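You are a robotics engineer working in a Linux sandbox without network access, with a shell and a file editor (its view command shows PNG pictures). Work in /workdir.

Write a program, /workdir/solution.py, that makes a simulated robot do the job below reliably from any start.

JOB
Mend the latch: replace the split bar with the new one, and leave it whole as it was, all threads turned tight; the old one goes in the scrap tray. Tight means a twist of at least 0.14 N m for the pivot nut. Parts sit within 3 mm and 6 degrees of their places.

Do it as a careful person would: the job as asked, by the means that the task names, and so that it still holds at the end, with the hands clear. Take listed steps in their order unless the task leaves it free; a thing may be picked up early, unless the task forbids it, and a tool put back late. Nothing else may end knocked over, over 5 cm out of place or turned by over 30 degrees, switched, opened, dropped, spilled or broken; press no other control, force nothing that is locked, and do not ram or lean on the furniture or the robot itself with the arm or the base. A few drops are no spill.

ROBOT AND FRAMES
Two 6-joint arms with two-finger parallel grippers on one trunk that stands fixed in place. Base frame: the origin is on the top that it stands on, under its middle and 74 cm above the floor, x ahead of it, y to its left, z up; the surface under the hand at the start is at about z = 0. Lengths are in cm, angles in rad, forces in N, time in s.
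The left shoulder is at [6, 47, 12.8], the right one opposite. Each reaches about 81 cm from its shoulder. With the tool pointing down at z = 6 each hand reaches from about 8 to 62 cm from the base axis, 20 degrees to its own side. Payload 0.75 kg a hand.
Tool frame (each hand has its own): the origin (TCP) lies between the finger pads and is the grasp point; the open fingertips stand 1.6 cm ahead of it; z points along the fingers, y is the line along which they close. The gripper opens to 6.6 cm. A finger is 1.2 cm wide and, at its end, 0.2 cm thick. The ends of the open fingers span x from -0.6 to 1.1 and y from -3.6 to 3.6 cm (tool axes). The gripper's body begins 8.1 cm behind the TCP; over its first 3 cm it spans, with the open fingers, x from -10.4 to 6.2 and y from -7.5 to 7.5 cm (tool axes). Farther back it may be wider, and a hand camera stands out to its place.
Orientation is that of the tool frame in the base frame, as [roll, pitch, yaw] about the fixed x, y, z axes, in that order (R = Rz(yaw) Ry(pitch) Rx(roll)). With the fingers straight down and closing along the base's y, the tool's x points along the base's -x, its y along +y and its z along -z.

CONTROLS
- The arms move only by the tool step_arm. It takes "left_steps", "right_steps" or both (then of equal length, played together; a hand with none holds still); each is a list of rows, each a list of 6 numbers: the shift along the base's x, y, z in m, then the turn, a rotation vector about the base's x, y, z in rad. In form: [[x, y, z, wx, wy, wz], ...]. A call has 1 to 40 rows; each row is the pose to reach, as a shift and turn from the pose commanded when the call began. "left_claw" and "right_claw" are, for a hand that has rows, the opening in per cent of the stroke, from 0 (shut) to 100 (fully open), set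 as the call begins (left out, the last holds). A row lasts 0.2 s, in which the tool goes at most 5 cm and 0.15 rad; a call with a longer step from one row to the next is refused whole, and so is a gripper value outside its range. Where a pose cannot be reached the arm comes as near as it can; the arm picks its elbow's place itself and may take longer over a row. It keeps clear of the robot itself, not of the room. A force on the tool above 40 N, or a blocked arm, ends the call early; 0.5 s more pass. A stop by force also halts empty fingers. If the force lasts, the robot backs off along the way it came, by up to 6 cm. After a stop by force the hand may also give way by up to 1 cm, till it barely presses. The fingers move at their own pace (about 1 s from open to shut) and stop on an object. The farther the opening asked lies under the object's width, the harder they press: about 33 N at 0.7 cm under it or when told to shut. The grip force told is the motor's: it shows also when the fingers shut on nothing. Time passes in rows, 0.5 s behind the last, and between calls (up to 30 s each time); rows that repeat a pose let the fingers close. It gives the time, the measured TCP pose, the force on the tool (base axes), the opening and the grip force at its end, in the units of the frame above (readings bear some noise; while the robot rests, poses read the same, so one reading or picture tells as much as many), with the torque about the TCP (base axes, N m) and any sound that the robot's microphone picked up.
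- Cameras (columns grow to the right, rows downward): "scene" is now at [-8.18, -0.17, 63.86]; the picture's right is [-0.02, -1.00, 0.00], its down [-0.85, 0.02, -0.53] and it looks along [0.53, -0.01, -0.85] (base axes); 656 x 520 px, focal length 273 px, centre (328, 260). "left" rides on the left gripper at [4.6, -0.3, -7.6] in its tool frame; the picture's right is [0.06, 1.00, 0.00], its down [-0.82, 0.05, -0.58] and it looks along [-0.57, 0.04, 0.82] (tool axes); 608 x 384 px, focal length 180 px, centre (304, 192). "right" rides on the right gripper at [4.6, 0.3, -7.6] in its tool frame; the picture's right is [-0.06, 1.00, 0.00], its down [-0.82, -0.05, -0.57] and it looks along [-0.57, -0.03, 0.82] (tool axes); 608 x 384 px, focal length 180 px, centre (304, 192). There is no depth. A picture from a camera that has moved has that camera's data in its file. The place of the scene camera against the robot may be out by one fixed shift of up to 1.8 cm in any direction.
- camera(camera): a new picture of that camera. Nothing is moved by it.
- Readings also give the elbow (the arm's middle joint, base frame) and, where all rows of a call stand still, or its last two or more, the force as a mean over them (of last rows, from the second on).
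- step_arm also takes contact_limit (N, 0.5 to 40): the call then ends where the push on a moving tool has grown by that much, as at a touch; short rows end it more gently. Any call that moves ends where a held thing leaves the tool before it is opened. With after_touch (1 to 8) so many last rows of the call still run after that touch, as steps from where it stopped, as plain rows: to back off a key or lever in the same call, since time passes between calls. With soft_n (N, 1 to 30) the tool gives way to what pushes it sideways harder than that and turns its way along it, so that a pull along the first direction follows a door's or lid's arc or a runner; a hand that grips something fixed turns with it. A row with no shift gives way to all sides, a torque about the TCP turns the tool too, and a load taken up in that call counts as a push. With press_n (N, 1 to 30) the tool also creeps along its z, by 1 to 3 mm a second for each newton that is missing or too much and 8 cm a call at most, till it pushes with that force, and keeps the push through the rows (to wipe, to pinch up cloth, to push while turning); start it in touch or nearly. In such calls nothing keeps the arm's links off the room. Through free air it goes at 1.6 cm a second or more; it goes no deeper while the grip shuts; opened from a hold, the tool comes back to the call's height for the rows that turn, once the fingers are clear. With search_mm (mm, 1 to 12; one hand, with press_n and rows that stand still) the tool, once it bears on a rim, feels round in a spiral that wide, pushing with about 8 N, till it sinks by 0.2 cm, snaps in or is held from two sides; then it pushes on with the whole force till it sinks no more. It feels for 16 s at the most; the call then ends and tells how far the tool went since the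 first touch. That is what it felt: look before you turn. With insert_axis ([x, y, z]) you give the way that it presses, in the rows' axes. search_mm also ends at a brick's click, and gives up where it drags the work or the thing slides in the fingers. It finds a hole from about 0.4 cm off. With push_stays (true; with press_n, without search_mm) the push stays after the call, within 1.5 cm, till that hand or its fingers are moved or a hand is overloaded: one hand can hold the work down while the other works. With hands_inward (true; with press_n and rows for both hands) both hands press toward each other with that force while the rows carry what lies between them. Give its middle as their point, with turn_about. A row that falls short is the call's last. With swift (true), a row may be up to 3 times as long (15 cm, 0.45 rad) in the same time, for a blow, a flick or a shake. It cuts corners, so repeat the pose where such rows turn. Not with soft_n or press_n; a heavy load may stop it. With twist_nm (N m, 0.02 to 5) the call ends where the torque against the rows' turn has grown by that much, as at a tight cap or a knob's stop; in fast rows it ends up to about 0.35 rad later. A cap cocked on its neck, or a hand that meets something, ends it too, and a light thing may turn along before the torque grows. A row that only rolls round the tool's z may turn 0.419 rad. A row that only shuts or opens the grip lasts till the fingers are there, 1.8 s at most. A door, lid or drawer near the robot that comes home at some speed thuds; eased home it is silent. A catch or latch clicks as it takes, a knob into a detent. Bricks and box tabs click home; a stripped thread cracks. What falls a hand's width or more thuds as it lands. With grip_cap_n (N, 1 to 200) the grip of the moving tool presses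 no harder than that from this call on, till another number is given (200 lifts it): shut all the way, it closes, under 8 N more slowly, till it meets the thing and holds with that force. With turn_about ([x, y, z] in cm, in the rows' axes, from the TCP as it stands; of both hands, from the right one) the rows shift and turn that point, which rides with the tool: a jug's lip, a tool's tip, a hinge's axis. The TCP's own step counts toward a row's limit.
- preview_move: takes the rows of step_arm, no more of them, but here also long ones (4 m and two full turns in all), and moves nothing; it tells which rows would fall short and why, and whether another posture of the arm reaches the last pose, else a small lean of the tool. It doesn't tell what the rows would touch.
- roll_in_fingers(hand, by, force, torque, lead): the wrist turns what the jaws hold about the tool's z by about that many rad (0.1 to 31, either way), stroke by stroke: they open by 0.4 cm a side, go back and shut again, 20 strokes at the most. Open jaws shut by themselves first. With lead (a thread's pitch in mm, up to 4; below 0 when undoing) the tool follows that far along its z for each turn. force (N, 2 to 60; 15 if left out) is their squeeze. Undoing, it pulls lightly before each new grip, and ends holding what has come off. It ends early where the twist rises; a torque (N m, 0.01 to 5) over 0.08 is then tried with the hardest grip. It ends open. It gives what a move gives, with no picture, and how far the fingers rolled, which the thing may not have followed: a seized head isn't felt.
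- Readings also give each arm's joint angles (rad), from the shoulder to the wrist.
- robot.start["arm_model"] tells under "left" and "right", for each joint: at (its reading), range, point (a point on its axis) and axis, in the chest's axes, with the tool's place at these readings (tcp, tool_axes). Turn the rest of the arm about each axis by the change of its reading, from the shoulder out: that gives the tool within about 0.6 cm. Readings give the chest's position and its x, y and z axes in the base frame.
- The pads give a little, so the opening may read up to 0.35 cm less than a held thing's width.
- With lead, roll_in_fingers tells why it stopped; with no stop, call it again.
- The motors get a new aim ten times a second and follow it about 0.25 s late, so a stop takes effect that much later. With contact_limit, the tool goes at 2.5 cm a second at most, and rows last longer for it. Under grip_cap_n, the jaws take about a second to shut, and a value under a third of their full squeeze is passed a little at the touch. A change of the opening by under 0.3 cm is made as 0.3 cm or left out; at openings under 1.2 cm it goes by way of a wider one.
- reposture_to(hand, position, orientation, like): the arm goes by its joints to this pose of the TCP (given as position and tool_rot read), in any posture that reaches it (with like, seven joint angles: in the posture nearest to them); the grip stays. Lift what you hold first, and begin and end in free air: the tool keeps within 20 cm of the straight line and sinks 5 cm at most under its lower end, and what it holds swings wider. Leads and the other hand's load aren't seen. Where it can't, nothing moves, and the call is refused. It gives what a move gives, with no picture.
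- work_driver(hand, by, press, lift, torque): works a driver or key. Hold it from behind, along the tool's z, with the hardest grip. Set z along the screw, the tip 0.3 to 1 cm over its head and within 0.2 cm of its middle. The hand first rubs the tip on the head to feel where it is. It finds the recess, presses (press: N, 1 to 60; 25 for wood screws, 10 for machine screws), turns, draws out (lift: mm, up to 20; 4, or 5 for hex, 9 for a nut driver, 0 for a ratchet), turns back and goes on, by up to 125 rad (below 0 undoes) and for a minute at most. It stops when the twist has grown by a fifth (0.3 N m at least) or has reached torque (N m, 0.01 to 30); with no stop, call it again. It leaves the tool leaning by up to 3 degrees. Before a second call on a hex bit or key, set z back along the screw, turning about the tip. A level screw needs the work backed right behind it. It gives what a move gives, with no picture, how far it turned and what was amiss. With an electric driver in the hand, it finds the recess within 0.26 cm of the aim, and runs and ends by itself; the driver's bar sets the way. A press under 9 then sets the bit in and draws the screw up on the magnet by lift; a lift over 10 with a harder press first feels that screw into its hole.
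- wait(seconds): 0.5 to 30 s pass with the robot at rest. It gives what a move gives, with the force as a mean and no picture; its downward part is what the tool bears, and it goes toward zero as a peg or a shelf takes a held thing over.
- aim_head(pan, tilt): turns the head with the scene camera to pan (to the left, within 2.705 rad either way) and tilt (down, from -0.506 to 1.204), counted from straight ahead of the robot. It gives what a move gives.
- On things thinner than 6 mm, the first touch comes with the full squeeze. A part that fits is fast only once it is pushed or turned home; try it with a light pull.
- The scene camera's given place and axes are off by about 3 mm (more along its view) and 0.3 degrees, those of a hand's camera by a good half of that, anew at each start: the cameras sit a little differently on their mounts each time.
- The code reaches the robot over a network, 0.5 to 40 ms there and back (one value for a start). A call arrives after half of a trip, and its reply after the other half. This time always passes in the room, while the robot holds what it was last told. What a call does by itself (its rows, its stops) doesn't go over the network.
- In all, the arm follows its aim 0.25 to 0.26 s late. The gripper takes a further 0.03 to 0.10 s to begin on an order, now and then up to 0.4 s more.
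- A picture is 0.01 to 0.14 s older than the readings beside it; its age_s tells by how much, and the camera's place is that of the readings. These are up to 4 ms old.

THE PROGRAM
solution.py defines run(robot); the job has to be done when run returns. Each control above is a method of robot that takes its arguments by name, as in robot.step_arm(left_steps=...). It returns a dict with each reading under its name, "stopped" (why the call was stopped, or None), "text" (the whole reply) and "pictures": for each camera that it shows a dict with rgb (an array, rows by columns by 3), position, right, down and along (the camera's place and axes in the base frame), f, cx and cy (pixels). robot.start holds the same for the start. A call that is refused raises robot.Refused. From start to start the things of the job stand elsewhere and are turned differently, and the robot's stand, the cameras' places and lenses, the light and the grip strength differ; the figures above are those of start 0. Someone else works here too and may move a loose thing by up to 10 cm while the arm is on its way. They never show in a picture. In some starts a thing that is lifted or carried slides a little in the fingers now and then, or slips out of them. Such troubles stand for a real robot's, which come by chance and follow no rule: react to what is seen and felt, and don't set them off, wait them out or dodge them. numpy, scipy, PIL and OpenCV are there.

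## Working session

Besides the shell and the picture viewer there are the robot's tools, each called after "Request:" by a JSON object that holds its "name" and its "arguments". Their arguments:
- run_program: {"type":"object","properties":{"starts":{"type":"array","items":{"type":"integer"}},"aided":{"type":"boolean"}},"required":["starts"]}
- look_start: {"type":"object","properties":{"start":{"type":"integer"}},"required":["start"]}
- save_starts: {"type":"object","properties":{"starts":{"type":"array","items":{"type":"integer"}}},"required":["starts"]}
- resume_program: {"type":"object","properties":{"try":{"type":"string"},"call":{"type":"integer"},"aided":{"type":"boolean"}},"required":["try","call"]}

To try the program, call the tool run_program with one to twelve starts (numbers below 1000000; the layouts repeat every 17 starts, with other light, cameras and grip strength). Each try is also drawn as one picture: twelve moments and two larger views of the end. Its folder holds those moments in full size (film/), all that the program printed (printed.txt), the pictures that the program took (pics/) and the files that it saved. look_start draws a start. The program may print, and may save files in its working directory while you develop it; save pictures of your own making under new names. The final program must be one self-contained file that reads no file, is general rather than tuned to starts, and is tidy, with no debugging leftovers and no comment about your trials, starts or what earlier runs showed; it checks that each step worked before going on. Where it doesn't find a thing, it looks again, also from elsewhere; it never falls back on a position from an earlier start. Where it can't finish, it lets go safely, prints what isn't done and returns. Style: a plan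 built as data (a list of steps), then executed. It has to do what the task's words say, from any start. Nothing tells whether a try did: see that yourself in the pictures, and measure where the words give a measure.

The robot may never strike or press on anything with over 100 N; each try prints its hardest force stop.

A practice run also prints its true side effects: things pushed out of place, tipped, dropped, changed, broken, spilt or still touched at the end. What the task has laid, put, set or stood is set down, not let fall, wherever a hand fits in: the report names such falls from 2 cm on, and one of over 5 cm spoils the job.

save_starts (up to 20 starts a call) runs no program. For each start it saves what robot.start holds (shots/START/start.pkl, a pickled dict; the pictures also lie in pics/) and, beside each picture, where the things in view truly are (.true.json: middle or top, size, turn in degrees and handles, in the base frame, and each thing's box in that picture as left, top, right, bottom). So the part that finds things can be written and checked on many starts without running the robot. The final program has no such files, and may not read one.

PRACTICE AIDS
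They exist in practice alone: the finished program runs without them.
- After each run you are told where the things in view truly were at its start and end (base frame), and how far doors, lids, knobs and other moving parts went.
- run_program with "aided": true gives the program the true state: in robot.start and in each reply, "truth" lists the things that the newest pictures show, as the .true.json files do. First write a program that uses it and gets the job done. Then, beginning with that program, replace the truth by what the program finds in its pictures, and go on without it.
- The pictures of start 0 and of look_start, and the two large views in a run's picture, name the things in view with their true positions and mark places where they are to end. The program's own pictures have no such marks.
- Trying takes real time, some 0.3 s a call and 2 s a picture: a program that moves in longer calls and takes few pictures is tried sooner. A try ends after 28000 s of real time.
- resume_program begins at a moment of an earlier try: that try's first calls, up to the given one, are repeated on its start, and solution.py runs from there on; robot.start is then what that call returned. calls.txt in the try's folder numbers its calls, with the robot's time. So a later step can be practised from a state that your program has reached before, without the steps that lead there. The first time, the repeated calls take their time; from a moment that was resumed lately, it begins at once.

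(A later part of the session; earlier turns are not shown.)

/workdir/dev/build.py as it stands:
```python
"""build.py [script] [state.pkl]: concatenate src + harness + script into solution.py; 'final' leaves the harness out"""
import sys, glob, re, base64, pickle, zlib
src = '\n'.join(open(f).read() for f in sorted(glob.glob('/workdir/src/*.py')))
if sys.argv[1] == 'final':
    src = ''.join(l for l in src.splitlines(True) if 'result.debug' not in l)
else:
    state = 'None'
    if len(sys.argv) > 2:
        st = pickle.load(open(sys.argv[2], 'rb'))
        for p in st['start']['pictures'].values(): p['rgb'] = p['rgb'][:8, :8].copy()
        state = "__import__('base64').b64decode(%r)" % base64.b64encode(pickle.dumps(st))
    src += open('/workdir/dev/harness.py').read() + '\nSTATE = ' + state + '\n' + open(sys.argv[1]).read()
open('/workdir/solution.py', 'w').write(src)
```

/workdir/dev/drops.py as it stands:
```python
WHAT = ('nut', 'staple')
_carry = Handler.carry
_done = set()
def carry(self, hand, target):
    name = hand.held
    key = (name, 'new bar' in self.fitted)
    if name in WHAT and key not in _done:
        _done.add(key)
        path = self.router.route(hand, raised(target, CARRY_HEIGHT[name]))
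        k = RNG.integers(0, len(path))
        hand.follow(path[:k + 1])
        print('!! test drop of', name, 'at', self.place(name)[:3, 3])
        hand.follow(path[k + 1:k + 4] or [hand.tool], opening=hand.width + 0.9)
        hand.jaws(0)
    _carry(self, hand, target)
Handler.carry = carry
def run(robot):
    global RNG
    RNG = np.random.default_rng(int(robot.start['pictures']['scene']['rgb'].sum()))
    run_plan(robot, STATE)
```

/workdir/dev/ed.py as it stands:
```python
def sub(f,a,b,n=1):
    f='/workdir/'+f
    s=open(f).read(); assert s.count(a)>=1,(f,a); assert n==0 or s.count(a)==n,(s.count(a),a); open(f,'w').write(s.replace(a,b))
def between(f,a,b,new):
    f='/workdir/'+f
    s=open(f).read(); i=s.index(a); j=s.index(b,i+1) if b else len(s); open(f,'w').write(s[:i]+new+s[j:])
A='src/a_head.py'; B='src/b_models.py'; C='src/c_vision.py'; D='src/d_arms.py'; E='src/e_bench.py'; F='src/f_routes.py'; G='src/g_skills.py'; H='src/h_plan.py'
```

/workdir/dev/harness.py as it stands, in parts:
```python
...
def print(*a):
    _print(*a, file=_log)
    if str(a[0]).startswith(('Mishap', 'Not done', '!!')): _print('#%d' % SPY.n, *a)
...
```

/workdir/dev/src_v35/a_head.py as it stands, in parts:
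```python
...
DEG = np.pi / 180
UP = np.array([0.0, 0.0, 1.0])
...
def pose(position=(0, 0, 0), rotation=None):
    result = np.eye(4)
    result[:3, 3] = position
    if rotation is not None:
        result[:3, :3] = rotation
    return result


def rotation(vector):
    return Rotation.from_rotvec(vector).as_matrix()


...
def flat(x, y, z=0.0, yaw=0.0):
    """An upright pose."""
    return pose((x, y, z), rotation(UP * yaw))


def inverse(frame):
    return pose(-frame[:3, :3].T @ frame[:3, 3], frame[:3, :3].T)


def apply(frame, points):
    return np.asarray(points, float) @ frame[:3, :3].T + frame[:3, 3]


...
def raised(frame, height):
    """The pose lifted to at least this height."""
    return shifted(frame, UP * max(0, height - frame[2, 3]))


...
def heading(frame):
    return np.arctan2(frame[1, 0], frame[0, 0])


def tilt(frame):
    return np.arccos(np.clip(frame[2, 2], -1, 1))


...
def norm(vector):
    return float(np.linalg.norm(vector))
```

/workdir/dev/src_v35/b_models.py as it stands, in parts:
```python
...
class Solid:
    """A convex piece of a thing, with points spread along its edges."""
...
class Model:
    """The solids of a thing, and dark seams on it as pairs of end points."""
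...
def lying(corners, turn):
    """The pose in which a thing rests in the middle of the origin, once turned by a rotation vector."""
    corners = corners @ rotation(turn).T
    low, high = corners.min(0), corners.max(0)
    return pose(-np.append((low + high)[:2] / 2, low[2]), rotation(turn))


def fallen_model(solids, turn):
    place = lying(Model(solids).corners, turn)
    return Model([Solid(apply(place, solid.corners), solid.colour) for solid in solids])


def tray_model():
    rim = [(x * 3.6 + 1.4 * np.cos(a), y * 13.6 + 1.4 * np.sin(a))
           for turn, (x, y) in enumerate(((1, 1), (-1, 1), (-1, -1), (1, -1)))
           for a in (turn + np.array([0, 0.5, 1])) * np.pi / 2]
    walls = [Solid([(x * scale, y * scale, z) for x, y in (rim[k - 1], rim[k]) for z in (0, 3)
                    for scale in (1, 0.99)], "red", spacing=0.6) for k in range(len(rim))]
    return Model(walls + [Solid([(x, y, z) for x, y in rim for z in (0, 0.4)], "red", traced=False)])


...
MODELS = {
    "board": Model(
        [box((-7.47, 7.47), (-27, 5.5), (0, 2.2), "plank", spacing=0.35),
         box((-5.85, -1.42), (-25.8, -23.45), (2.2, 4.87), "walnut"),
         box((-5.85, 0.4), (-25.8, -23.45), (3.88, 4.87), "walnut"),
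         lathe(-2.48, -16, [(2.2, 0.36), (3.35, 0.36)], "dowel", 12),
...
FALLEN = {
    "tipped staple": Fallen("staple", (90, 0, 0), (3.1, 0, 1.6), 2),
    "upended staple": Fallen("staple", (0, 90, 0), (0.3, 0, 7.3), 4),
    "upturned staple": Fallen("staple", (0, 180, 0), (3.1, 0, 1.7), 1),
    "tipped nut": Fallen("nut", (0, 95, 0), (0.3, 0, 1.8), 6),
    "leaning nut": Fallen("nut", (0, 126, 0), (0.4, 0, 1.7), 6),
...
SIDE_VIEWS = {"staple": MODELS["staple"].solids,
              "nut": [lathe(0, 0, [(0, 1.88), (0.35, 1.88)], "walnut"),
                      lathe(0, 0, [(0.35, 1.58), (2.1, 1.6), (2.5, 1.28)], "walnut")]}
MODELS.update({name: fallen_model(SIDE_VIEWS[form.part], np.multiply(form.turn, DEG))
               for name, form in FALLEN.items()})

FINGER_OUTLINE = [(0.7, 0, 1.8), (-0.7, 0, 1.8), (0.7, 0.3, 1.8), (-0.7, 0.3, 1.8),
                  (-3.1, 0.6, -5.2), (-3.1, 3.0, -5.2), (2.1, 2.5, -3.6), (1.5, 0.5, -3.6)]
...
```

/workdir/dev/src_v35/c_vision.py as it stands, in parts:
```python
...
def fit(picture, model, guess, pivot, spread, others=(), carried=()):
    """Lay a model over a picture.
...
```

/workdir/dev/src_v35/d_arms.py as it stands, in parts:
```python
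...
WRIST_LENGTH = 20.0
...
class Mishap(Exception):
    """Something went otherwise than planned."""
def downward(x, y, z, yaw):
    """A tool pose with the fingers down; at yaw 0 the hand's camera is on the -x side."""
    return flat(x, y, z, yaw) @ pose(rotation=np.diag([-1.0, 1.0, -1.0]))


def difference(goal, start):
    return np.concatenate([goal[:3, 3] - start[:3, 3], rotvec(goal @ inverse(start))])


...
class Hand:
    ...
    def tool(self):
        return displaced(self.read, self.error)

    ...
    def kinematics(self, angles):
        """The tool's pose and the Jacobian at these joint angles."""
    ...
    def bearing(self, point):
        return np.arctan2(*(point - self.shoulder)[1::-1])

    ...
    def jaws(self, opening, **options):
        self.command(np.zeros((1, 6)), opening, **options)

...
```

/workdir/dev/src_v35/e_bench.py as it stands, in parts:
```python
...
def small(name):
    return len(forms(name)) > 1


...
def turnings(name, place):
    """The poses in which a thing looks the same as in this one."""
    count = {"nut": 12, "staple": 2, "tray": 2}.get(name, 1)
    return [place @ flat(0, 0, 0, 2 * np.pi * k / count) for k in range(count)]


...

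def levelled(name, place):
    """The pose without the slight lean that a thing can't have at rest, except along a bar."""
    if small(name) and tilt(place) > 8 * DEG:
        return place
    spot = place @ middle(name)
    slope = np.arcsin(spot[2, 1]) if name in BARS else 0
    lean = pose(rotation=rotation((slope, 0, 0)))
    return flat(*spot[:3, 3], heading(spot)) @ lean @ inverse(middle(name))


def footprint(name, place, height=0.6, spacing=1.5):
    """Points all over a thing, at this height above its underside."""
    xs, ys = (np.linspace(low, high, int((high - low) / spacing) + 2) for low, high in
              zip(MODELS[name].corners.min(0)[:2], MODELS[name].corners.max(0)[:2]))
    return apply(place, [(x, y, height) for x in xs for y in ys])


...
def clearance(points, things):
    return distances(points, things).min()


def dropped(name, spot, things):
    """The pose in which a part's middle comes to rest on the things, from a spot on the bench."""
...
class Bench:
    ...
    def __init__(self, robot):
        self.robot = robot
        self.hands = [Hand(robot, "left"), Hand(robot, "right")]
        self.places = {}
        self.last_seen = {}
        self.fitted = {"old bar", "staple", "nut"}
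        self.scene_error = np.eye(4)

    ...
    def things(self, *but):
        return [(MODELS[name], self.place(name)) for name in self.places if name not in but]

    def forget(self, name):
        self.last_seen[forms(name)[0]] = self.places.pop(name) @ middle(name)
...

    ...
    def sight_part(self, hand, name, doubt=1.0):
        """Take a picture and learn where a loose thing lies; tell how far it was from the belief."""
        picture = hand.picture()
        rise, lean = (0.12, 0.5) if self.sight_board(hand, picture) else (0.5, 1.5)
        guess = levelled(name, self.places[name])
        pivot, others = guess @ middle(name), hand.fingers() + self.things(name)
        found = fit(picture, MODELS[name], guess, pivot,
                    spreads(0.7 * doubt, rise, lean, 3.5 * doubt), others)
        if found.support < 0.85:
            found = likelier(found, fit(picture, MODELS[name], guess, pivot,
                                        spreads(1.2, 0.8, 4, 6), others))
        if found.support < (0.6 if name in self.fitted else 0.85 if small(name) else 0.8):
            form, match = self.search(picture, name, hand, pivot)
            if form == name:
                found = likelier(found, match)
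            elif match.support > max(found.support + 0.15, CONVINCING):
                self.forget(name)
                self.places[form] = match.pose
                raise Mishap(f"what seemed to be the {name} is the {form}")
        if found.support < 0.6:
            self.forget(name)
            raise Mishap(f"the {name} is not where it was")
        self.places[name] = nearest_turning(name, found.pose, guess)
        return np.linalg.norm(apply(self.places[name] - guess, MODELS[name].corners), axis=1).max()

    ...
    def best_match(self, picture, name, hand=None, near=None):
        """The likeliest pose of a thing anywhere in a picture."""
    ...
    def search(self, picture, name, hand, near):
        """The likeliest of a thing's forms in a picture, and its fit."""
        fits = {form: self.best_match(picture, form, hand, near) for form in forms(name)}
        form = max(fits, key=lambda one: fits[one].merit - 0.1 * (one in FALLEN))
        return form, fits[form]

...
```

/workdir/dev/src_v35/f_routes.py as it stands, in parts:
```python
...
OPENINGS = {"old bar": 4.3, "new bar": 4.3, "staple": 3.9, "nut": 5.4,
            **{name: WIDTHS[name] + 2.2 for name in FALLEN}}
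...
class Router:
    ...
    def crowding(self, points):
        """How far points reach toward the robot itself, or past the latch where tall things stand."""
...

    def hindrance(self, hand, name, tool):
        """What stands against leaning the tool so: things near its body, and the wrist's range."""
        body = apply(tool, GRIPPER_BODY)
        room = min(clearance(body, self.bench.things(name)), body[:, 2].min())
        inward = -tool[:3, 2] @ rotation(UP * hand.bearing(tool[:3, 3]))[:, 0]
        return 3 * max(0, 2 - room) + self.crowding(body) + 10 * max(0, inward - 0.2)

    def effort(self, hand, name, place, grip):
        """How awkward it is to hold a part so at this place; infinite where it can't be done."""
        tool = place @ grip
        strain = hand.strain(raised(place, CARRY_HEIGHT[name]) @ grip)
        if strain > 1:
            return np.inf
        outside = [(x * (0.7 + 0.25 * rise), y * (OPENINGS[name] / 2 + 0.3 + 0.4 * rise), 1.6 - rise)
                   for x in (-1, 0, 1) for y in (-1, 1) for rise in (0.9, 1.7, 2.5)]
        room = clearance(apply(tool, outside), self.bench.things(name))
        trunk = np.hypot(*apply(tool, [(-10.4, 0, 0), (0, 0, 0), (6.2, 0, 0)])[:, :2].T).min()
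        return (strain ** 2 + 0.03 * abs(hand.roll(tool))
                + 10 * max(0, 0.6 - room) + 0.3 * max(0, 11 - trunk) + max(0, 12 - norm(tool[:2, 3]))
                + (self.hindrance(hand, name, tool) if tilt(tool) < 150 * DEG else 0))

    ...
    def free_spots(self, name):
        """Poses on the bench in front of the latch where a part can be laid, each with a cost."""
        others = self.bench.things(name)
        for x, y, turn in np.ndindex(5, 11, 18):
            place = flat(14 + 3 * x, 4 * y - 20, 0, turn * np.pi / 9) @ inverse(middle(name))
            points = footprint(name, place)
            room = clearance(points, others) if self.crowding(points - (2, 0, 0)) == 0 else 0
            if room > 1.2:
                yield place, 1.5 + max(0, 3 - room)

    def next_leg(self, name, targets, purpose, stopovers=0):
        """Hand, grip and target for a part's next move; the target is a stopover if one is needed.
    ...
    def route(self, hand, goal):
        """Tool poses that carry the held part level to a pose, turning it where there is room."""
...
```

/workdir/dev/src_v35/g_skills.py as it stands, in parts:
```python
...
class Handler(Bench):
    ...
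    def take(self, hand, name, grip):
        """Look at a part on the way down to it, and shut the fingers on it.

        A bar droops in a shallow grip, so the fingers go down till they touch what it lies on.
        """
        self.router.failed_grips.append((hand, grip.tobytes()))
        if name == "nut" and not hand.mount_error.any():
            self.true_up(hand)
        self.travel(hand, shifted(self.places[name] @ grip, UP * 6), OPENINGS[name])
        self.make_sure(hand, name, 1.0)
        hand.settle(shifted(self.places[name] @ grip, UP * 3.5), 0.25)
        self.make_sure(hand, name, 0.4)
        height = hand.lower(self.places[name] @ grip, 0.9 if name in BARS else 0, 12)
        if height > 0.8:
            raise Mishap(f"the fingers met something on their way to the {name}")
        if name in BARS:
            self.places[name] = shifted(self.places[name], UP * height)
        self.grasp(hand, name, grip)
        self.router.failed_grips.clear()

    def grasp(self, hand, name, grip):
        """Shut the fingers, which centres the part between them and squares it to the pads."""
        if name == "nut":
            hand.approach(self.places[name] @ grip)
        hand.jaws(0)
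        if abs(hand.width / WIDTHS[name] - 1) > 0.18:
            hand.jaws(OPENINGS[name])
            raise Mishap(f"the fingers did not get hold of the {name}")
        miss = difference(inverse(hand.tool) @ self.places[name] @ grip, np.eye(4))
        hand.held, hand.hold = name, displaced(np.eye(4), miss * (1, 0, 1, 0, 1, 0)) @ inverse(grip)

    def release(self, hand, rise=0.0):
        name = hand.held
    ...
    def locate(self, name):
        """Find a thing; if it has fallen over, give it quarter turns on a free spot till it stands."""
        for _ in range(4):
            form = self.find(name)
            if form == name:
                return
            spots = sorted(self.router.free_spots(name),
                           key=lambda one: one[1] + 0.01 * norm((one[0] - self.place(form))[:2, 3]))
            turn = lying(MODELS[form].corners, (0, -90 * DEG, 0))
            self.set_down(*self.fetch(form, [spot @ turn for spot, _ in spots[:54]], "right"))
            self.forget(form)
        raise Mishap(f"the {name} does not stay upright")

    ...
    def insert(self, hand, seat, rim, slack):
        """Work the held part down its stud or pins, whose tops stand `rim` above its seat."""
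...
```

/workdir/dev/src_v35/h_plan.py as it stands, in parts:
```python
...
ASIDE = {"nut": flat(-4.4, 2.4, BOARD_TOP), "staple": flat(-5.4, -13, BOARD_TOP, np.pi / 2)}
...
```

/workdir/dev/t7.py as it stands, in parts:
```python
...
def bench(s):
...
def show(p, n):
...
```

View /workdir/v/a.png

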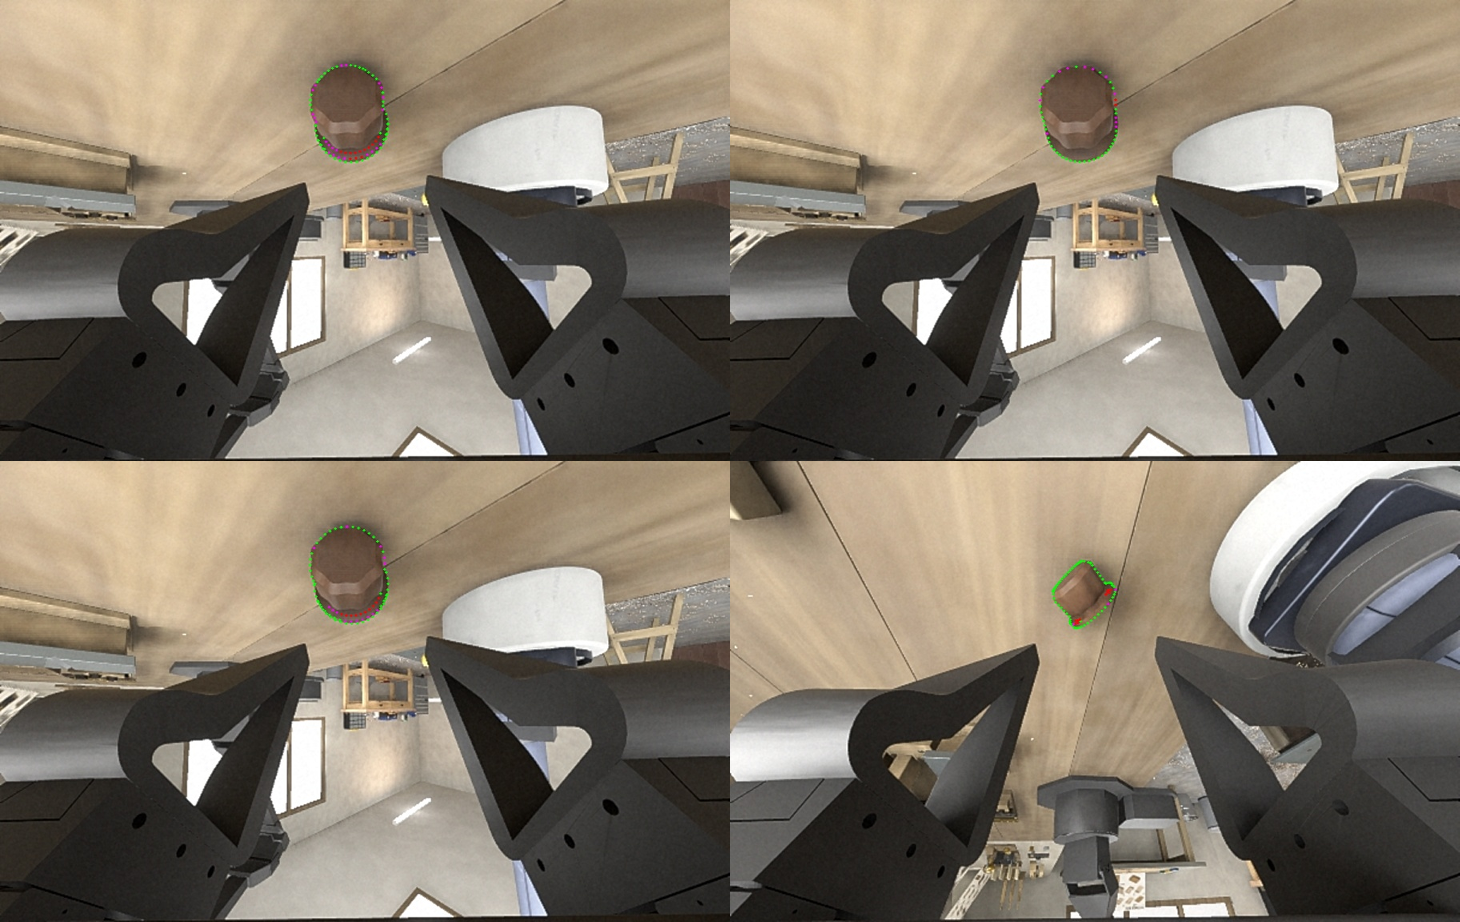

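```bash
cd /workdir && python3 - <<'E'
import sys; sys.path.insert(0,'dev')
from ed import *
between(B,'def fallen_model(','def tray_model','')
between(B,'MODELS.update({name: fallen_model','FINGER_OUTLINE = ','''POSTURES = {name: lying(Model(SIDE_VIEWS[form.part]).corners, np.multiply(form.turn, DEG))
            for name, form in FALLEN.items()}
MODELS.update({name: Model([Solid(apply(POSTURES[name], solid.corners), solid.colour)
                            for solid in SIDE_VIEWS[form.part]]) for name, form in FALLEN.items()})

''')
sub(D,'def difference(goal, start):','''def leans(tool):
    return tilt(tool) < 150 * DEG


def difference(goal, start):''')
sub(E,'def levelled(name, place):','''def resting_form(name, place):
    """The form and pose in which a fallen part comes to rest on the bench, if let go in this pose."""
    part = FALLEN[name].part
    options = [(form, turning @ inverse(POSTURES.get(form, np.eye(4))))
               for form in forms(part) for turning in turnings(part, place @ POSTURES[name])]
    form, place = min(options, key=lambda option: tilt(option[1]))
    return form, flat(*place[:2, 3], 0, heading(place))


def levelled(name, place):''')
sub(E,'''        self.last_seen = {}
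''','''        self.last_seen = {}
        self.missed = []
''')
sub(E,'''        if found.support < (0.6 if name in self.fitted else 0.85 if small(name) else 0.8):
''','''        sure = 0.6 if name in self.fitted else 0.85 if small(name) else 0.8
        if found.support < sure and not leans(hand.tool):
''')
sub(E,'''        """The likeliest of a thing's forms in a picture, and its fit."""
        fits = {form: self.best_match(picture, form, hand, near) for form in forms(name)}
        form = max(fits, key=lambda one: fits[one].merit - 0.1 * (one in FALLEN))
''','''        """The likeliest of a thing's forms in a picture, and its fit; a missed grip counts against it."""
        fits = {form: self.best_match(picture, form, hand, near) for form in forms(name)}
        form = max(fits, key=lambda one:
                   fits[one].merit - 0.1 * (one in FALLEN) - 0.15 * self.missed.count(one))
''')
sub(F,'''        """What stands against leaning the tool so: things near its body, and the wrist's range."""''',
'''        """What stands against leaning the tool so: things near its body, and a lean along the arm."""''')
sub(F,'''        inward = -tool[:3, 2] @ rotation(UP * hand.bearing(tool[:3, 3]))[:, 0]
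        return 3 * max(0, 2 - room) + self.crowding(body) + 10 * max(0, inward - 0.2)
''','''        along = tool[:3, 2] @ rotation(UP * hand.bearing(tool[:3, 3]))[:, 0]
        wrist = norm(apply(tool, (0, 0, -WRIST_LENGTH))[:2])
        return (3 * max(0, 2 - room) + self.crowding(body) + 10 * max(0, abs(along) - 0.2)
                + max(0, 15 - wrist))
''')
sub(F,"if tilt(tool) < 150 * DEG else 0","if leans(tool) else 0")
sub(F,"yield place, 1.5 + max(0, 3 - room)","yield place, 1.5 + max(0, 3 - room) + 0.1 * small(name) * abs(place[0, 3] - 22)")
sub(G,'''        self.router.failed_grips.clear()
''','''        self.router.failed_grips.clear()
        self.missed.clear()
''')
sub(G,'''            hand.jaws(OPENINGS[name])
            raise Mishap(f"the fingers did not get hold of the {name}")
''','''            hand.jaws(OPENINGS[name])
            if name not in self.fitted:
                self.missed.append(name)
                self.forget(name)
            raise Mishap(f"the fingers did not get hold of the {name}")
''')
sub(G,'''            self.forget(form)
        raise Mishap(f"the {name} does not stay upright")''','''            form, place = resting_form(form, self.places.pop(form))
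            self.places[form] = place
        raise Mishap(f"the {name} does not stay upright")''')
E
cat > dev/t13.py <<'E'
# offline test of the router for fallen parts, with joint angles along the routes
import sys; sys.path.insert(0,'dev')
from t7 import *
def ik(h, path, angles):
    out=[]
    for p in path:
        for _ in range(4):
            m,J=h.kinematics(angles); angles=angles+np.clip(np.linalg.solve(J,difference(p,m)),-.3,.3)
        out.append(angles)
    return np.array(out)
rng=np.random.default_rng(1)
for s in range(int(sys.argv[1]),17,4):
  for form0 in FALLEN:
    if form0=='upended staple': continue
    form=form0
    b=bench(s); name=FALLEN[form].part; board=b.places['board']
    b.places['nut']=board@ASIDE['nut']; b.fitted.clear(); b.places.pop(name)
    for _ in range(100):
        spot=board@flat(rng.uniform(-16,5),rng.uniform(-20,4),0,rng.uniform(0,6.3)); p=dropped(form,spot,b.things())
        if p[2,3]<2.4 and clearance(footprint(form,p),[t for t in b.things('board')])>0.2: break
    b.places[form]=p; t0=time.time(); out=[]
    home={h:(h.read.copy(),h.angles.copy()) for h in b.hands}
    while form!=name:
      spots=sorted(b.router.free_spots(name),key=lambda one: one[1]+0.01*norm((one[0]-b.place(form))[:2,3]))
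      turn=lying(MODELS[form].corners,(0,-90*DEG,0)); targets=[q@turn for q,_ in spots[:54]]
      for k in range(3):
        h,g,t=b.router.next_leg(form,targets,'right',k)
        src=b.places[form]
        h.held,h.hold=form,inverse(g); h.read=raised(src,8)@g
        t=b.router.next_leg(form,targets,'right',k)[2]
        path=h.path(home[h][0],h.read)+h.path(h.read,src@g)+h.path(src@g,h.read)+b.router.route(h,raised(t,8))
        path+=h.path(path[-1],t@g); path+=h.path(path[-1],raised(path[-1],13)); path+=h.path(path[-1],downward(24,36*h.side,25,0))
        q=ik(h,path,home[h][1]); h.held=None
        trunk=min(norm(apply(x,(0,0,-20))[:2]) for x in path)
        out.append('%s l%.0f e%.1f/%.1f ->(%.0f,%.0f) j5 %.1f bend %.1f-%.1f j7 %.1f tr%.0f'%(h.name[0],180-tilt(g)/DEG,b.router.effort(h,form,src,g),b.router.effort(h,form,t,g),*t[:2,3],np.abs(q[:,3]).max(),q[:,4].min(),q[:,4].max(),np.abs(q[:,5]).max(),trunk))
        b.places[form]=t
        if any(t is x for x in targets): break
      else: out.append('FAIL'); break
      form,place=resting_form(form,b.places.pop(form)); b.places[form]=place; out.append('= '+form)
    print(s,form0,show(p,form0),' | '.join(out),'%.0fs'%(time.time()-t0),flush=True)
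E
export OMP_NUM_THREADS=1 OPENBLAS_NUM_THREADS=1; (timeout 550 python3 dev/t13.py 0 > v/t0.txt 2>&1 &  timeout 550 python3 dev/t13.py 3 > v/t1.txt 2>&1; wait); cat v/t0.txt v/t1.txt
```

```text
0 tipped staple (22,16,-166°) l l38 e1.1/0.0 ->(19,8) j5 0.8 bend 1.0-1.7 j7 2.2 tr14 | = upended staple | l l0 e0.0/0.0 ->(23,12) j5 0.0 bend 1.1-1.7 j7 1.3 tr22 | l l52 e0.0/0.1 ->(24,16) j5 0.9 bend 0.9-1.7 j7 2.2 tr16 | = staple 99s
0 upturned staple (29,17,109°) l l0 e0.0/0.0 ->(23,20) j5 0.0 bend 0.9-1.7 j7 1.5 tr28 | l l38 e0.1/0.1 ->(19,16) j5 0.8 bend 1.1-1.7 j7 2.4 tr16 | = upended staple | l l0 e0.0/0.1 ->(23,20) j5 0.0 bend 1.1-1.7 j7 1.8 tr25 | l l52 e0.1/1.9 ->(16,8) j5 0.9 bend 1.2-1.9 j7 2.4 tr15 | = staple 232s
0 tipped nut (31,1,146°) l l0 e1.1/0.1 ->(17,0) j5 0.0 bend 1.1-1.7 j7 2.7 tr17 | r l52 e0.4/0.9 ->(24,-1) j5 0.8 bend 0.9-1.9 j7 2.2 tr15 | = nut 127s
3 tipped staple (22,-4,-166°) r l0 e0.1/0.1 ->(23,-20) j5 0.0 bend 0.9-1.8 j7 2.1 tr20 | r l38 e0.1/0.4 ->(19,4) j5 0.9 bend 0.9-1.9 j7 2.0 tr17 | = upended staple | r l0 e0.9/0.0 ->(23,-20) j5 0.0 bend 1.1-1.8 j7 1.4 tr20 | r l45 e0.0/0.1 ->(10,-4) j5 0.7 bend 1.1-1.9 j7 2.3 tr15 | = staple 126s
3 upturned staple (29,-3,109°) l l0 e0.3/0.1 ->(26,8) j5 0.0 bend 1.1-1.7 j7 1.9 tr24 | l l38 e1.1/0.9 ->(19,4) j5 0.8 bend 1.0-1.7 j7 2.2 tr14 | = upended staple | r l0 e0.8/0.0 ->(23,-20) j5 0.0 bend 1.1-1.8 j7 1.4 tr20 | r l45 e0.1/0.1 ->(10,-4) j5 0.8 bend 1.1-1.9 j7 2.3 tr17 | = staple 128s
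3 tipped nut (31,-19,146°) r l52 e0.0/0.0 ->(24,-21) j5 0.9 bend 0.8-1.7 j7 2.4 tr18 | = nut 1s
3 leaning nut (26,-16,-89°) r l0 e1.1/0.4 ->(17,4) j5 0.0 bend 0.9-1.8 j7 2.6 tr18 | l l52 e0.5/1.6 ->(25,9) j5 0.7 bend 1.0-1.8 j7 2.3 tr13 | = nut 82s
3 upturned nut (28,-10,-6°) r l0 e0.0/0.0 ->(17,-4) j5 0.0 bend 1.0-1.8 j7 1.3 tr18 | r l52 e0.3/0.0 ->(24,-21) j5 0.7 bend 1.2-1.8 j7 2.3 tr17 | = tipped nut | r l0 e0.1/0.4 ->(17,4) j5 0.0 bend 0.9-1.8 j7 1.7 tr18 | l l52 e0.2/1.8 ->(24,9) j5 0.7 bend 1.0-1.8 j7 2.3 tr13 | = nut 116s
```

```bash
cd /workdir && python3 dev/build.py dev/drops.py
```

```text
(no output)
```

Request:
{"name": "run_program", "arguments": {"starts": [10,13,15,3,1,5], "aided": true}}

```text
start 10: the program ran to its end; ended at 1272 s after 576 calls; force stops 0; side effects: none; picture: runs/036_start10/film.png
truly, at the start (base frame, cm): new bar middle [16.6, -9.9, 2.0], turned -56.0 degrees; latch staple middle [38.3, -13.0, 3.6], turned -90.0 degrees; latch keeper middle [35.0, -21.6, 3.6], turned -90.0 degrees; pivot nut middle [37.7, 3.0, 4.9], turned -90.0 degrees; split bar middle [37.7, -9.0, 4.2], turned -90.0 degrees; latch scrap top [36.7, -37.0, 0.4], turned -90.0 degrees; scrap tray middle [36.7, -37.0, 1.5], turned -90.0 degrees; front shoe middle [24.4, 32.1, 2.5], turned -90.0 degrees; latch leaflet middle [61.8, -8.7, 13.3], turned -91.0 degrees; shoe spring middle [26.3, 37.9, 1.4], turned -90.0 degrees; shoe spring middle [22.5, 37.9, 1.4], turned -90.0 degrees
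truly, at the end (base frame, cm): new bar middle [37.7, -9.0, 4.2], turned -90.0 degrees; latch staple middle [38.3, -13.0, 3.6], turned -90.0 degrees; latch keeper middle [35.0, -21.6, 3.6], turned -90.0 degrees; pivot nut middle [37.7, 3.0, 4.9], turned 119.0 degrees; split bar middle [36.4, -36.9, 2.4], turned -179.0 degrees; latch scrap top [36.7, -37.0, 0.4], turned -90.0 degrees; front shoe middle [24.4, 32.1, 2.5], turned -90.0 degrees; shoe spring middle [22.5, 37.9, 1.4], turned -90.0 degrees; shoe spring middle [26.3, 37.9, 1.4], turned -90.0 degrees; scrap tray middle [36.7, -37.0, 1.5], turned -90.0 degrees; drum clamp plate middle [24.4, 59.8, 2.2], turned -90.0 degrees; setting plate middle [24.4, 65.0, 2.1], turned -90.0 degrees
#87 !! test drop of nut at [33.5   4.05  6.41]
#89 Mishap: the nut slipped out of the left hand
#121 !! test drop of staple at [ 29.16 -11.51   5.9 ]
#123 Mishap: the staple slipped out of the right hand
#136 !! staple went [25.6 -8.   1.2] -> [25.6 -7.9  8.9] tilt 93
#138 !! staple went [25.6 -7.9  8.9] -> [22.6  4.4  9. ] tilt 90
#146 !! staple went [22.6  4.4  9. ] -> [23.   4.3  1.2] tilt 90
#158 !! staple went [23.   4.3  1.2] -> [23.   4.6  8.2] tilt 91
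#167 !! staple went [23.5  4.3  8.4] -> [23.1  4.6  4.2] tilt 90
#173 !! staple went [23.1  4.6  4.2] -> [23.   4.8 11.4] tilt 89
#181 !! staple went [23.1  4.6 12.5] -> [23.3  4.5  4.2] tilt 90
#189 !! staple went [23.3  4.5  4.2] -> [23.   5.3 12.9] tilt 91
#191 !! staple went [23.   5.3 12.9] -> [23.5 13.7  8. ] tilt 4
#200 !! staple went [23.5 13.7  8. ] -> [23.7 12.2  1.4] tilt 0
#346 !! test drop of staple at [ 33.67 -13.4    5.75]
#348 Mishap: the staple slipped out of the right hand
#361 !! staple went [ 33.  -11.3   4. ] -> [ 33.  -11.5   8.7] tilt 90
#363 !! staple went [ 33.  -11.5   8.7] -> [ 22.9 -15.6   7.5] tilt 93
#371 !! staple went [ 22.9 -15.6   7.5] -> [ 22.6 -16.2   4.2] tilt 90
#377 !! staple went [ 22.6 -16.2   4.2] -> [ 22.7 -16.3  12.2] tilt 90
#379 !! staple went [ 22.7 -16.3  12.2] -> [17.3 -3.4 11.9] tilt 90
#384 !! staple went [17.3 -3.4 11.9] -> [16.8 -4.   4.2] tilt 90
#393 !! staple went [16.8 -4.   4.2] -> [16.5 -3.5 12.8] tilt 90
#396 !! staple went [16.5 -3.5 12.8] -> [23.7  3.6  9.6] tilt 3
#405 !! staple went [23.7  3.6  9.6] -> [23.3  4.3  1.4] tilt 0
#467 !! test drop of nut at [33.37  2.5   5.69]
#469 Mishap: the nut slipped out of the left hand
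ALL DONE ['', 'heard: snap']

start 13: the program ran to its end; ended at 1719 s after 740 calls; force stops 0; side effects: none; picture: runs/036_start13/film.png
truly, at the start (base frame, cm): new bar middle [18.4, 14.3, 2.0], turned 51.0 degrees; latch staple middle [38.3, 2.0, 3.6], turned -90.0 degrees; latch keeper middle [34.9, -6.6, 3.6], turned -90.0 degrees; pivot nut middle [37.7, 18.0, 4.9], turned -90.0 degrees; split bar middle [37.7, 6.0, 4.2], turned -90.0 degrees; latch scrap top [36.7, -22.0, 0.4], turned -90.0 degrees; scrap tray middle [36.7, -22.0, 1.5], turned -90.0 degrees; latch leaflet middle [58.6, 8.1, 13.3], turned -82.0 degrees; front shoe middle [24.4, 47.1, 2.5], turned -90.0 degrees; shoe spring middle [26.3, 52.9, 1.4], turned -90.0 degrees; shoe spring middle [22.5, 52.9, 1.4], turned -90.0 degrees
truly, at the end (base frame, cm): new bar middle [37.7, 6.1, 4.2], turned -90.0 degrees; latch staple middle [38.3, 2.0, 3.6], turned -90.0 degrees; latch keeper middle [34.9, -6.6, 3.6], turned -90.0 degrees; pivot nut middle [37.7, 18.0, 4.9], turned -141.0 degrees; split bar middle [36.6, -22.2, 2.4], turned 180.0 degrees; latch scrap top [36.7, -22.0, 0.4], turned -90.0 degrees; front shoe middle [24.4, 47.1, 2.5], turned -90.0 degrees; shoe spring middle [22.5, 52.9, 1.4], turned -90.0 degrees; scrap tray middle [36.7, -22.0, 1.5], turned -90.0 degrees; drum clamp plate middle [24.4, 74.8, 2.2], turned -90.0 degrees
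upturned staple
#239 !! staple went [17.4 -2.5  1.4] -> [17.2 -2.3  8.8] tilt 179
#241 !! staple went [17.2 -2.3  8.8] -> [20.8 -7.2  9.9] tilt 178
#246 !! staple went [20.8 -7.2  9.9] -> [20.7 -7.9  1.4] tilt 180
#255 !! staple went [20.7 -7.9  1.4] -> [20.7 -7.8  9.3] tilt 180
#257 !! staple went [20.7 -7.8  9.3] -> [ 14.6 -11.    7.9] tilt 91
#264 !! staple went [ 14.6 -11.    7.9] -> [ 14.3 -11.4   4.2] tilt 90
#270 !! staple went [ 14.3 -11.4   4.2] -> [ 14.2 -11.7  12.3] tilt 90
#272 !! staple went [ 14.2 -11.7  12.3] -> [ 14.1 -18.6  12.5] tilt 89
#277 !! staple went [ 14.1 -18.6  12.5] -> [ 14.2 -19.5   4.2] tilt 90
#285 !! staple went [ 14.2 -19.5   4.2] -> [ 14.3 -19.4  12.3] tilt 90
#287 !! staple went [ 14.3 -19.4  12.3] -> [21.8 -7.5  7.8] tilt 4
#293 !! staple went [21.8 -7.5  7.8] -> [20.9 -7.9  1.4] tilt 0
#432 !! test drop of staple at [29.21  3.41  5.39]
#434 Mishap: the staple slipped out of the left hand
#451 !! staple went [20.9  8.7  1.2] -> [21.   8.8  9.4] tilt 91
#453 !! staple went [21.   8.8  9.4] -> [21.1 16.8  9.8] tilt 90
#458 !! staple went [21.1 16.8  9.8] -> [20.5 16.8  1.2] tilt 90
#468 !! staple went [20.5 16.8  1.2] -> [20.8 16.8  9.6] tilt 90
#470 !! staple went [20.8 16.8  9.6] -> [19.9 22.4  7.6] tilt 82
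#478 !! staple went [19.9 22.4  7.6] -> [19.4 23.3  4.2] tilt 90
#484 !! staple went [19.4 23.3  4.2] -> [19.4 23.1 12.4] tilt 91
#486 !! staple went [19.4 23.1 12.4] -> [23.6 20.8 12.1] tilt 90
#491 !! staple went [23.6 20.8 12.1] -> [23.4 20.6  4.2] tilt 90
#502 !! staple went [23.4 20.6  4.2] -> [23.5 20.6 12.4] tilt 91
#504 !! staple went [23.5 20.6 12.4] -> [20.4 10.   6.4] tilt 8
#508 Mishap: something is in the way of the upended staple
#512 !! staple went [20.  10.3  6.3] -> [16.2 10.2 10.7] tilt 94
#514 !! staple went [16.2 10.2 10.7] -> [20.3 16.8  8.3] tilt 2
#522 !! staple went [20.3 16.8  8.3] -> [20.3 16.6  1.4] tilt 0
#534 Mishap: something is in the way of the staple
#606 !! test drop of nut at [35.45 18.11  5.47]
#608 Mishap: the nut slipped out of the left hand
#620 !! nut went [24.   7.6  1.6] -> [24.1  7.7  9.3] tilt 93
#622 !! nut went [24.1  7.7  9.3] -> [24.1 20.7 10.6] tilt 94
#627 !! nut went [24.1 20.7 10.6] -> [23.5 21.3  1.6] tilt 93
#629 Mishap: the tipped nut is not where it was
#640 !! nut went [23.5 21.3  1.6] -> [23.6 21.9 10.8] tilt 94
#643 !! nut went [23.6 21.9 10.8] -> [23.1 11.4  8.8] tilt 9
#649 !! nut went [23.1 11.4  8.8] -> [23.8 12.5  1.3] tilt 0
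ALL DONE ['heard: snap', '']

start 15: the program ran to its end; ended at 1265 s after 557 calls; force stops 0; side effects: none; picture: runs/036_start15/film.png
truly, at the start (base frame, cm): new bar middle [18.9, 12.7, 2.0], turned -54.0 degrees; latch staple middle [38.3, 2.0, 3.6], turned -90.0 degrees; latch keeper middle [34.9, -6.6, 3.6], turned -90.0 degrees; pivot nut middle [37.7, 18.0, 4.9], turned -90.0 degrees; split bar middle [37.7, 6.0, 4.2], turned -90.0 degrees; latch scrap top [36.7, -22.0, 0.4], turned -90.0 degrees; scrap tray middle [36.7, -22.0, 1.5], turned -90.0 degrees; latch leaflet middle [57.0, 14.6, 13.3], turned -89.0 degrees; front shoe middle [24.4, 47.1, 2.5], turned -90.0 degrees; shoe spring middle [26.3, 52.9, 1.4], turned -90.0 degrees; shoe spring middle [22.5, 52.9, 1.4], turned -90.0 degrees
truly, at the end (base frame, cm): new bar middle [37.7, 6.0, 4.2], turned -90.0 degrees; latch staple middle [38.3, 2.0, 3.6], turned 90.0 degrees; latch keeper middle [34.9, -6.6, 3.6], turned -90.0 degrees; pivot nut middle [37.7, 18.0, 4.9], turned -80.0 degrees; split bar middle [37.0, -22.3, 2.4], turned 179.0 degrees; latch scrap top [36.7, -22.1, 0.4], turned -90.0 degrees; front shoe middle [24.4, 47.1, 2.5], turned -90.0 degrees; shoe spring middle [22.5, 52.9, 1.4], turned -90.0 degrees; shoe spring middle [26.3, 52.9, 1.4], turned -90.0 degrees; scrap tray middle [36.7, -22.1, 1.5], turned -90.0 degrees; latch leaflet middle [57.0, 14.6, 13.3], turned -89.0 degrees
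#82 !! test drop of nut at [33.46 17.76  6.04]
#84 Mishap: the nut slipped out of the left hand
#114 !! test drop of staple at [38.43  1.63  5.01]
#116 Mishap: the staple slipped out of the left hand
#127 Mishap: the staple slipped out of the left hand
#138 Mishap: the staple slipped out of the left hand
#142 !! staple went [38.1  2.6  4.4] -> [38.1  3.1  3.6] tilt 0
#257 !! test drop of staple at [23.77  4.19  5.98]
#259 Mishap: the staple slipped out of the left hand
#267 Mishap: what seemed to be the staple is the upturned staple
#276 !! staple went [22.9 14.5  1.4] -> [23.  14.6  9.1] tilt 180
#278 !! staple went [23.  14.6  9.1] -> [23.4 20.4  9.9] tilt 180
#284 !! staple went [23.4 20.4  9.9] -> [22.4 20.5  1.4] tilt 180
#293 !! staple went [22.4 20.5  1.4] -> [22.4 20.8  9.6] tilt 180
#295 !! staple went [22.4 20.8  9.6] -> [21.7  0.8  6.9] tilt 90
#304 !! staple went [21.7  0.8  6.9] -> [21.3  0.6  4.2] tilt 90
#311 !! staple went [21.3  0.6  4.2] -> [21.2  0.7 11.9] tilt 90
#313 !! staple went [21.2  0.7 11.9] -> [22.4 20.6 13.4] tilt 92
#320 !! staple went [22.4 20.6 13.4] -> [22.9 20.6  4.2] tilt 90
#329 !! staple went [22.9 20.6  4.2] -> [22.7 20.8 12.2] tilt 90
#331 !! staple went [22.7 20.8 12.2] -> [21.4 16.7  7.4] tilt 2
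#340 !! staple went [21.4 16.7  7.4] -> [21.6 16.3  1.4] tilt 0
#406 !! test drop of nut at [36.21 18.38  5.36]
#408 Mishap: the nut slipped out of the left hand
#414 Mishap: what seemed to be the nut is the upturned nut
#423 !! nut went [32.  18.9  3.5] -> [32.1 18.9  8.8] tilt 179
#425 !! nut went [32.1 18.9  8.8] -> [24.1 20.3  8.9] tilt 88
#431 !! nut went [24.1 20.3  8.9] -> [24.2 20.3  1.6] tilt 93
#437 !! nut went [24.2 20.3  1.6] -> [24.2 20.3  9.6] tilt 93
#439 !! nut went [24.2 20.3  9.6] -> [17.6  4.7  9.1] tilt 93
#444 !! nut went [17.6  4.7  9.1] -> [17.3  5.2  1.6] tilt 93
#455 !! nut went [17.3  5.2  1.6] -> [17.5  5.2  9.4] tilt 93
#457 !! nut went [17.5  5.2  9.4] -> [24.2 12.3  8.9] tilt 3
#464 !! nut went [24.2 12.3  8.9] -> [23.4 12.1  1.3] tilt 0
ALL DONE ['heard: snap', '']

start 3: the program ran to its end; ended at 339 s after 145 calls; force stops 0; side effects: none; picture: runs/036_start3/film.png
truly, at the start (base frame, cm): new bar middle [16.0, -16.4, 2.0], turned 48.0 degrees; latch staple middle [38.3, -18.0, 3.6], turned -90.0 degrees; latch keeper middle [35.0, -26.6, 3.6], turned -90.0 degrees; pivot nut middle [37.7, -2.0, 4.9], turned -90.0 degrees; split bar middle [37.7, -14.0, 4.2], turned -90.0 degrees; latch scrap top [36.7, -42.0, 0.4], turned -90.0 degrees; drum clamp plate middle [24.4, 54.8, 2.2], turned -90.0 degrees; setting plate middle [24.4, 60.0, 2.1], turned -90.0 degrees; shoe spring middle [26.3, 32.9, 1.4], turned -90.0 degrees; shoe spring middle [22.5, 32.9, 1.4], turned -90.0 degrees; front shoe middle [24.4, 27.1, 2.5], turned -90.0 degrees; scrap tray middle [36.7, -42.0, 1.5], turned -90.0 degrees
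truly, at the end (base frame, cm): new bar middle [16.0, -16.4, 2.0], turned 48.0 degrees; latch staple middle [38.3, -18.0, 3.6], turned -90.0 degrees; latch keeper middle [35.0, -26.6, 3.6], turned -90.0 degrees; pivot nut middle [18.8, -0.2, 1.3], turned -105.0 degrees; split bar middle [37.7, -14.0, 4.2], turned -90.0 degrees; latch scrap top [36.7, -42.0, 0.4], turned -90.0 degrees; scrap tray middle [36.7, -42.0, 1.5], turned -90.0 degrees; front shoe middle [24.4, 27.1, 2.5], turned -90.0 degrees; latch leaflet middle [61.1, -4.2, 13.3], turned -88.0 degrees; shoe spring middle [26.3, 32.9, 1.4], turned -90.0 degrees; shoe spring middle [22.5, 32.9, 1.4], turned -90.0 degrees
#89 !! test drop of nut at [35.54 -0.51  5.49]
#91 Mishap: the nut slipped out of the right hand
#106 !! nut went [26.6  7.7  1.6] -> [26.7  7.9  9.4] tilt 93
#108 !! nut went [26.7  7.9  9.4] -> [16.6  3.5  9.7] tilt 95
#113 !! nut went [16.6  3.5  9.7] -> [16.4  3.5  1.6] tilt 93
#124 !! nut went [16.4  3.5  1.6] -> [16.3  3.2  8.9] tilt 94
#127 !! nut went [16.3  3.2  8.9] -> [19.  -0.3  7.6] tilt 5
#133 Mishap: the left hand did not get through
#134 Mishap: the left hand did not get through
#135 Mishap: the left hand did not get through
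#136 Mishap: the left hand did not get through
#138 Mishap: the left hand did not get through
#139 Mishap: the left hand did not get back
#140 Mishap: the left hand did not get back
#142 Mishap: the left hand did not get back
#143 Mishap: the left hand did not get back
#144 Mishap: the left hand did not get through
#145 Mishap: the left hand did not get back
#145 Not done unscrew the pivot nut and lay it aside

start 1: the program ran to its end; ended at 1282 s after 479 calls; force stops 0; side effects: none; picture: runs/036_start1/film.png
truly, at the start (base frame, cm): new bar middle [14.8, 13.3, 2.0], turned 68.0 degrees; latch staple middle [38.3, 2.0, 3.6], turned -90.0 degrees; latch keeper middle [35.0, -6.6, 3.6], turned -90.0 degrees; pivot nut middle [37.7, 18.0, 4.9], turned -90.0 degrees; split bar middle [37.7, 6.0, 4.2], turned -90.0 degrees; latch scrap top [36.7, -22.0, 0.4], turned -90.0 degrees; scrap tray middle [36.7, -22.0, 1.5], turned -90.0 degrees; latch leaflet middle [58.7, 12.2, 13.3], turned -90.0 degrees; front shoe middle [24.4, 47.1, 2.5], turned -90.0 degrees; shoe spring middle [26.3, 52.9, 1.4], turned -90.0 degrees; shoe spring middle [22.5, 52.9, 1.4], turned -90.0 degrees
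truly, at the end (base frame, cm): new bar middle [34.8, 8.1, 3.6], turned -87.0 degrees; latch staple middle [31.8, 5.0, 3.6], turned -176.0 degrees; latch keeper middle [35.0, -6.6, 3.7], turned -89.0 degrees; pivot nut middle [32.6, 20.2, 3.5], turned 2.0 degrees; split bar middle [36.5, -22.3, 2.4], turned 179.0 degrees; latch scrap top [36.7, -22.0, 0.4], turned -90.0 degrees; scrap tray middle [36.7, -22.0, 1.5], turned -90.0 degrees; front shoe middle [24.4, 47.1, 2.5], turned -90.0 degrees; shoe spring middle [26.3, 52.9, 1.4], turned -90.0 degrees; shoe spring middle [22.5, 52.9, 1.4], turned -90.0 degrees; latch leaflet middle [58.7, 12.2, 13.3], turned -90.0 degrees
#84 !! test drop of nut at [33.73 17.14  6.05]
#86 Mishap: the nut slipped out of the left hand
#124 !! test drop of staple at [35.48  2.3   5.11]
#126 Mishap: the staple slipped out of the left hand
#215 Mishap: the new bar is not in sight
#222 Mishap: the new bar does not come free
#228 Mishap: the new bar does not come free
#263 Mishap: the new bar is nowhere to be seen
#290 Mishap: the new bar is nowhere to be seen
#317 Mishap: the new bar is nowhere to be seen
#344 Mishap: the new bar is nowhere to be seen
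#371 Mishap: the new bar is nowhere to be seen
#398 Mishap: the new bar is nowhere to be seen
#425 Mishap: the new bar is nowhere to be seen
#452 Mishap: the new bar is nowhere to be seen
#479 Mishap: the new bar is nowhere to be seen
#479 Not done set the new bar on the stud

start 5: the program ran to its end; ended at 902 s after 439 calls; force stops 0; side effects: none; picture: runs/036_start5/film.png
truly, at the start (base frame, cm): new bar middle [17.2, -0.2, 2.0], turned -75.0 degrees; latch staple middle [38.3, 2.0, 3.6], turned -90.0 degrees; latch keeper middle [35.0, -6.6, 3.6], turned -90.0 degrees; pivot nut middle [37.7, 18.0, 4.9], turned -90.0 degrees; split bar middle [37.7, 6.0, 4.2], turned -90.0 degrees; latch scrap top [36.7, -22.0, 0.4], turned -90.0 degrees; scrap tray middle [36.7, -22.0, 1.5], turned -90.0 degrees; latch leaflet middle [58.0, 7.2, 13.3], turned -85.0 degrees; front shoe middle [24.4, 47.1, 2.5], turned -90.0 degrees; shoe spring middle [26.3, 52.9, 1.4], turned -90.0 degrees; shoe spring middle [22.5, 52.9, 1.4], turned -90.0 degrees
truly, at the end (base frame, cm): new bar middle [37.6, 6.0, 4.2], turned -90.0 degrees; latch staple middle [38.3, 2.0, 3.6], turned -90.0 degrees; latch keeper middle [35.0, -6.6, 3.6], turned -90.0 degrees; pivot nut middle [37.7, 18.0, 4.9], turned -82.0 degrees; split bar middle [37.0, -21.8, 2.4], turned 180.0 degrees; latch scrap top [36.7, -22.0, 0.4], turned -90.0 degrees; front shoe middle [24.4, 47.1, 2.5], turned -90.0 degrees; shoe spring middle [26.3, 52.9, 1.4], turned -90.0 degrees; shoe spring middle [22.5, 52.9, 1.4], turned -90.0 degrees; scrap tray middle [36.7, -22.0, 1.5], turned -90.0 degrees
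#82 !! test drop of nut at [36.3  18.23  5.58]
#84 Mishap: the nut slipped out of the left hand
#93 Mishap: what seemed to be the nut is the tipped nut
#103 !! nut went [36.9 35.5  1.6] -> [36.9 35.8  9.6] tilt 93
#105 !! nut went [36.9 35.8  9.6] -> [20.8 19.8  9.6] tilt 93
#111 !! nut went [20.8 19.8  9.6] -> [20.2 19.8  1.6] tilt 93
#119 !! nut went [20.2 19.8  1.6] -> [20.4 19.9  9.8] tilt 93
#121 !! nut went [20.4 19.9  9.8] -> [24.1 20.   8. ] tilt 7
#128 !! nut went [24.1 20.   8. ] -> [23.3 19.8  1.3] tilt 0
#157 !! test drop of staple at [31.7   4.59  5.87]
#159 Mishap: the staple slipped out of the left hand
#270 !! test drop of staple at [37.55  2.05  5.62]
#272 Mishap: the staple slipped out of the left hand
#342 !! test drop of nut at [33.3  18.48  5.28]
#344 Mishap: the nut slipped out of the left hand
ALL DONE ['heard: snap', '']
```

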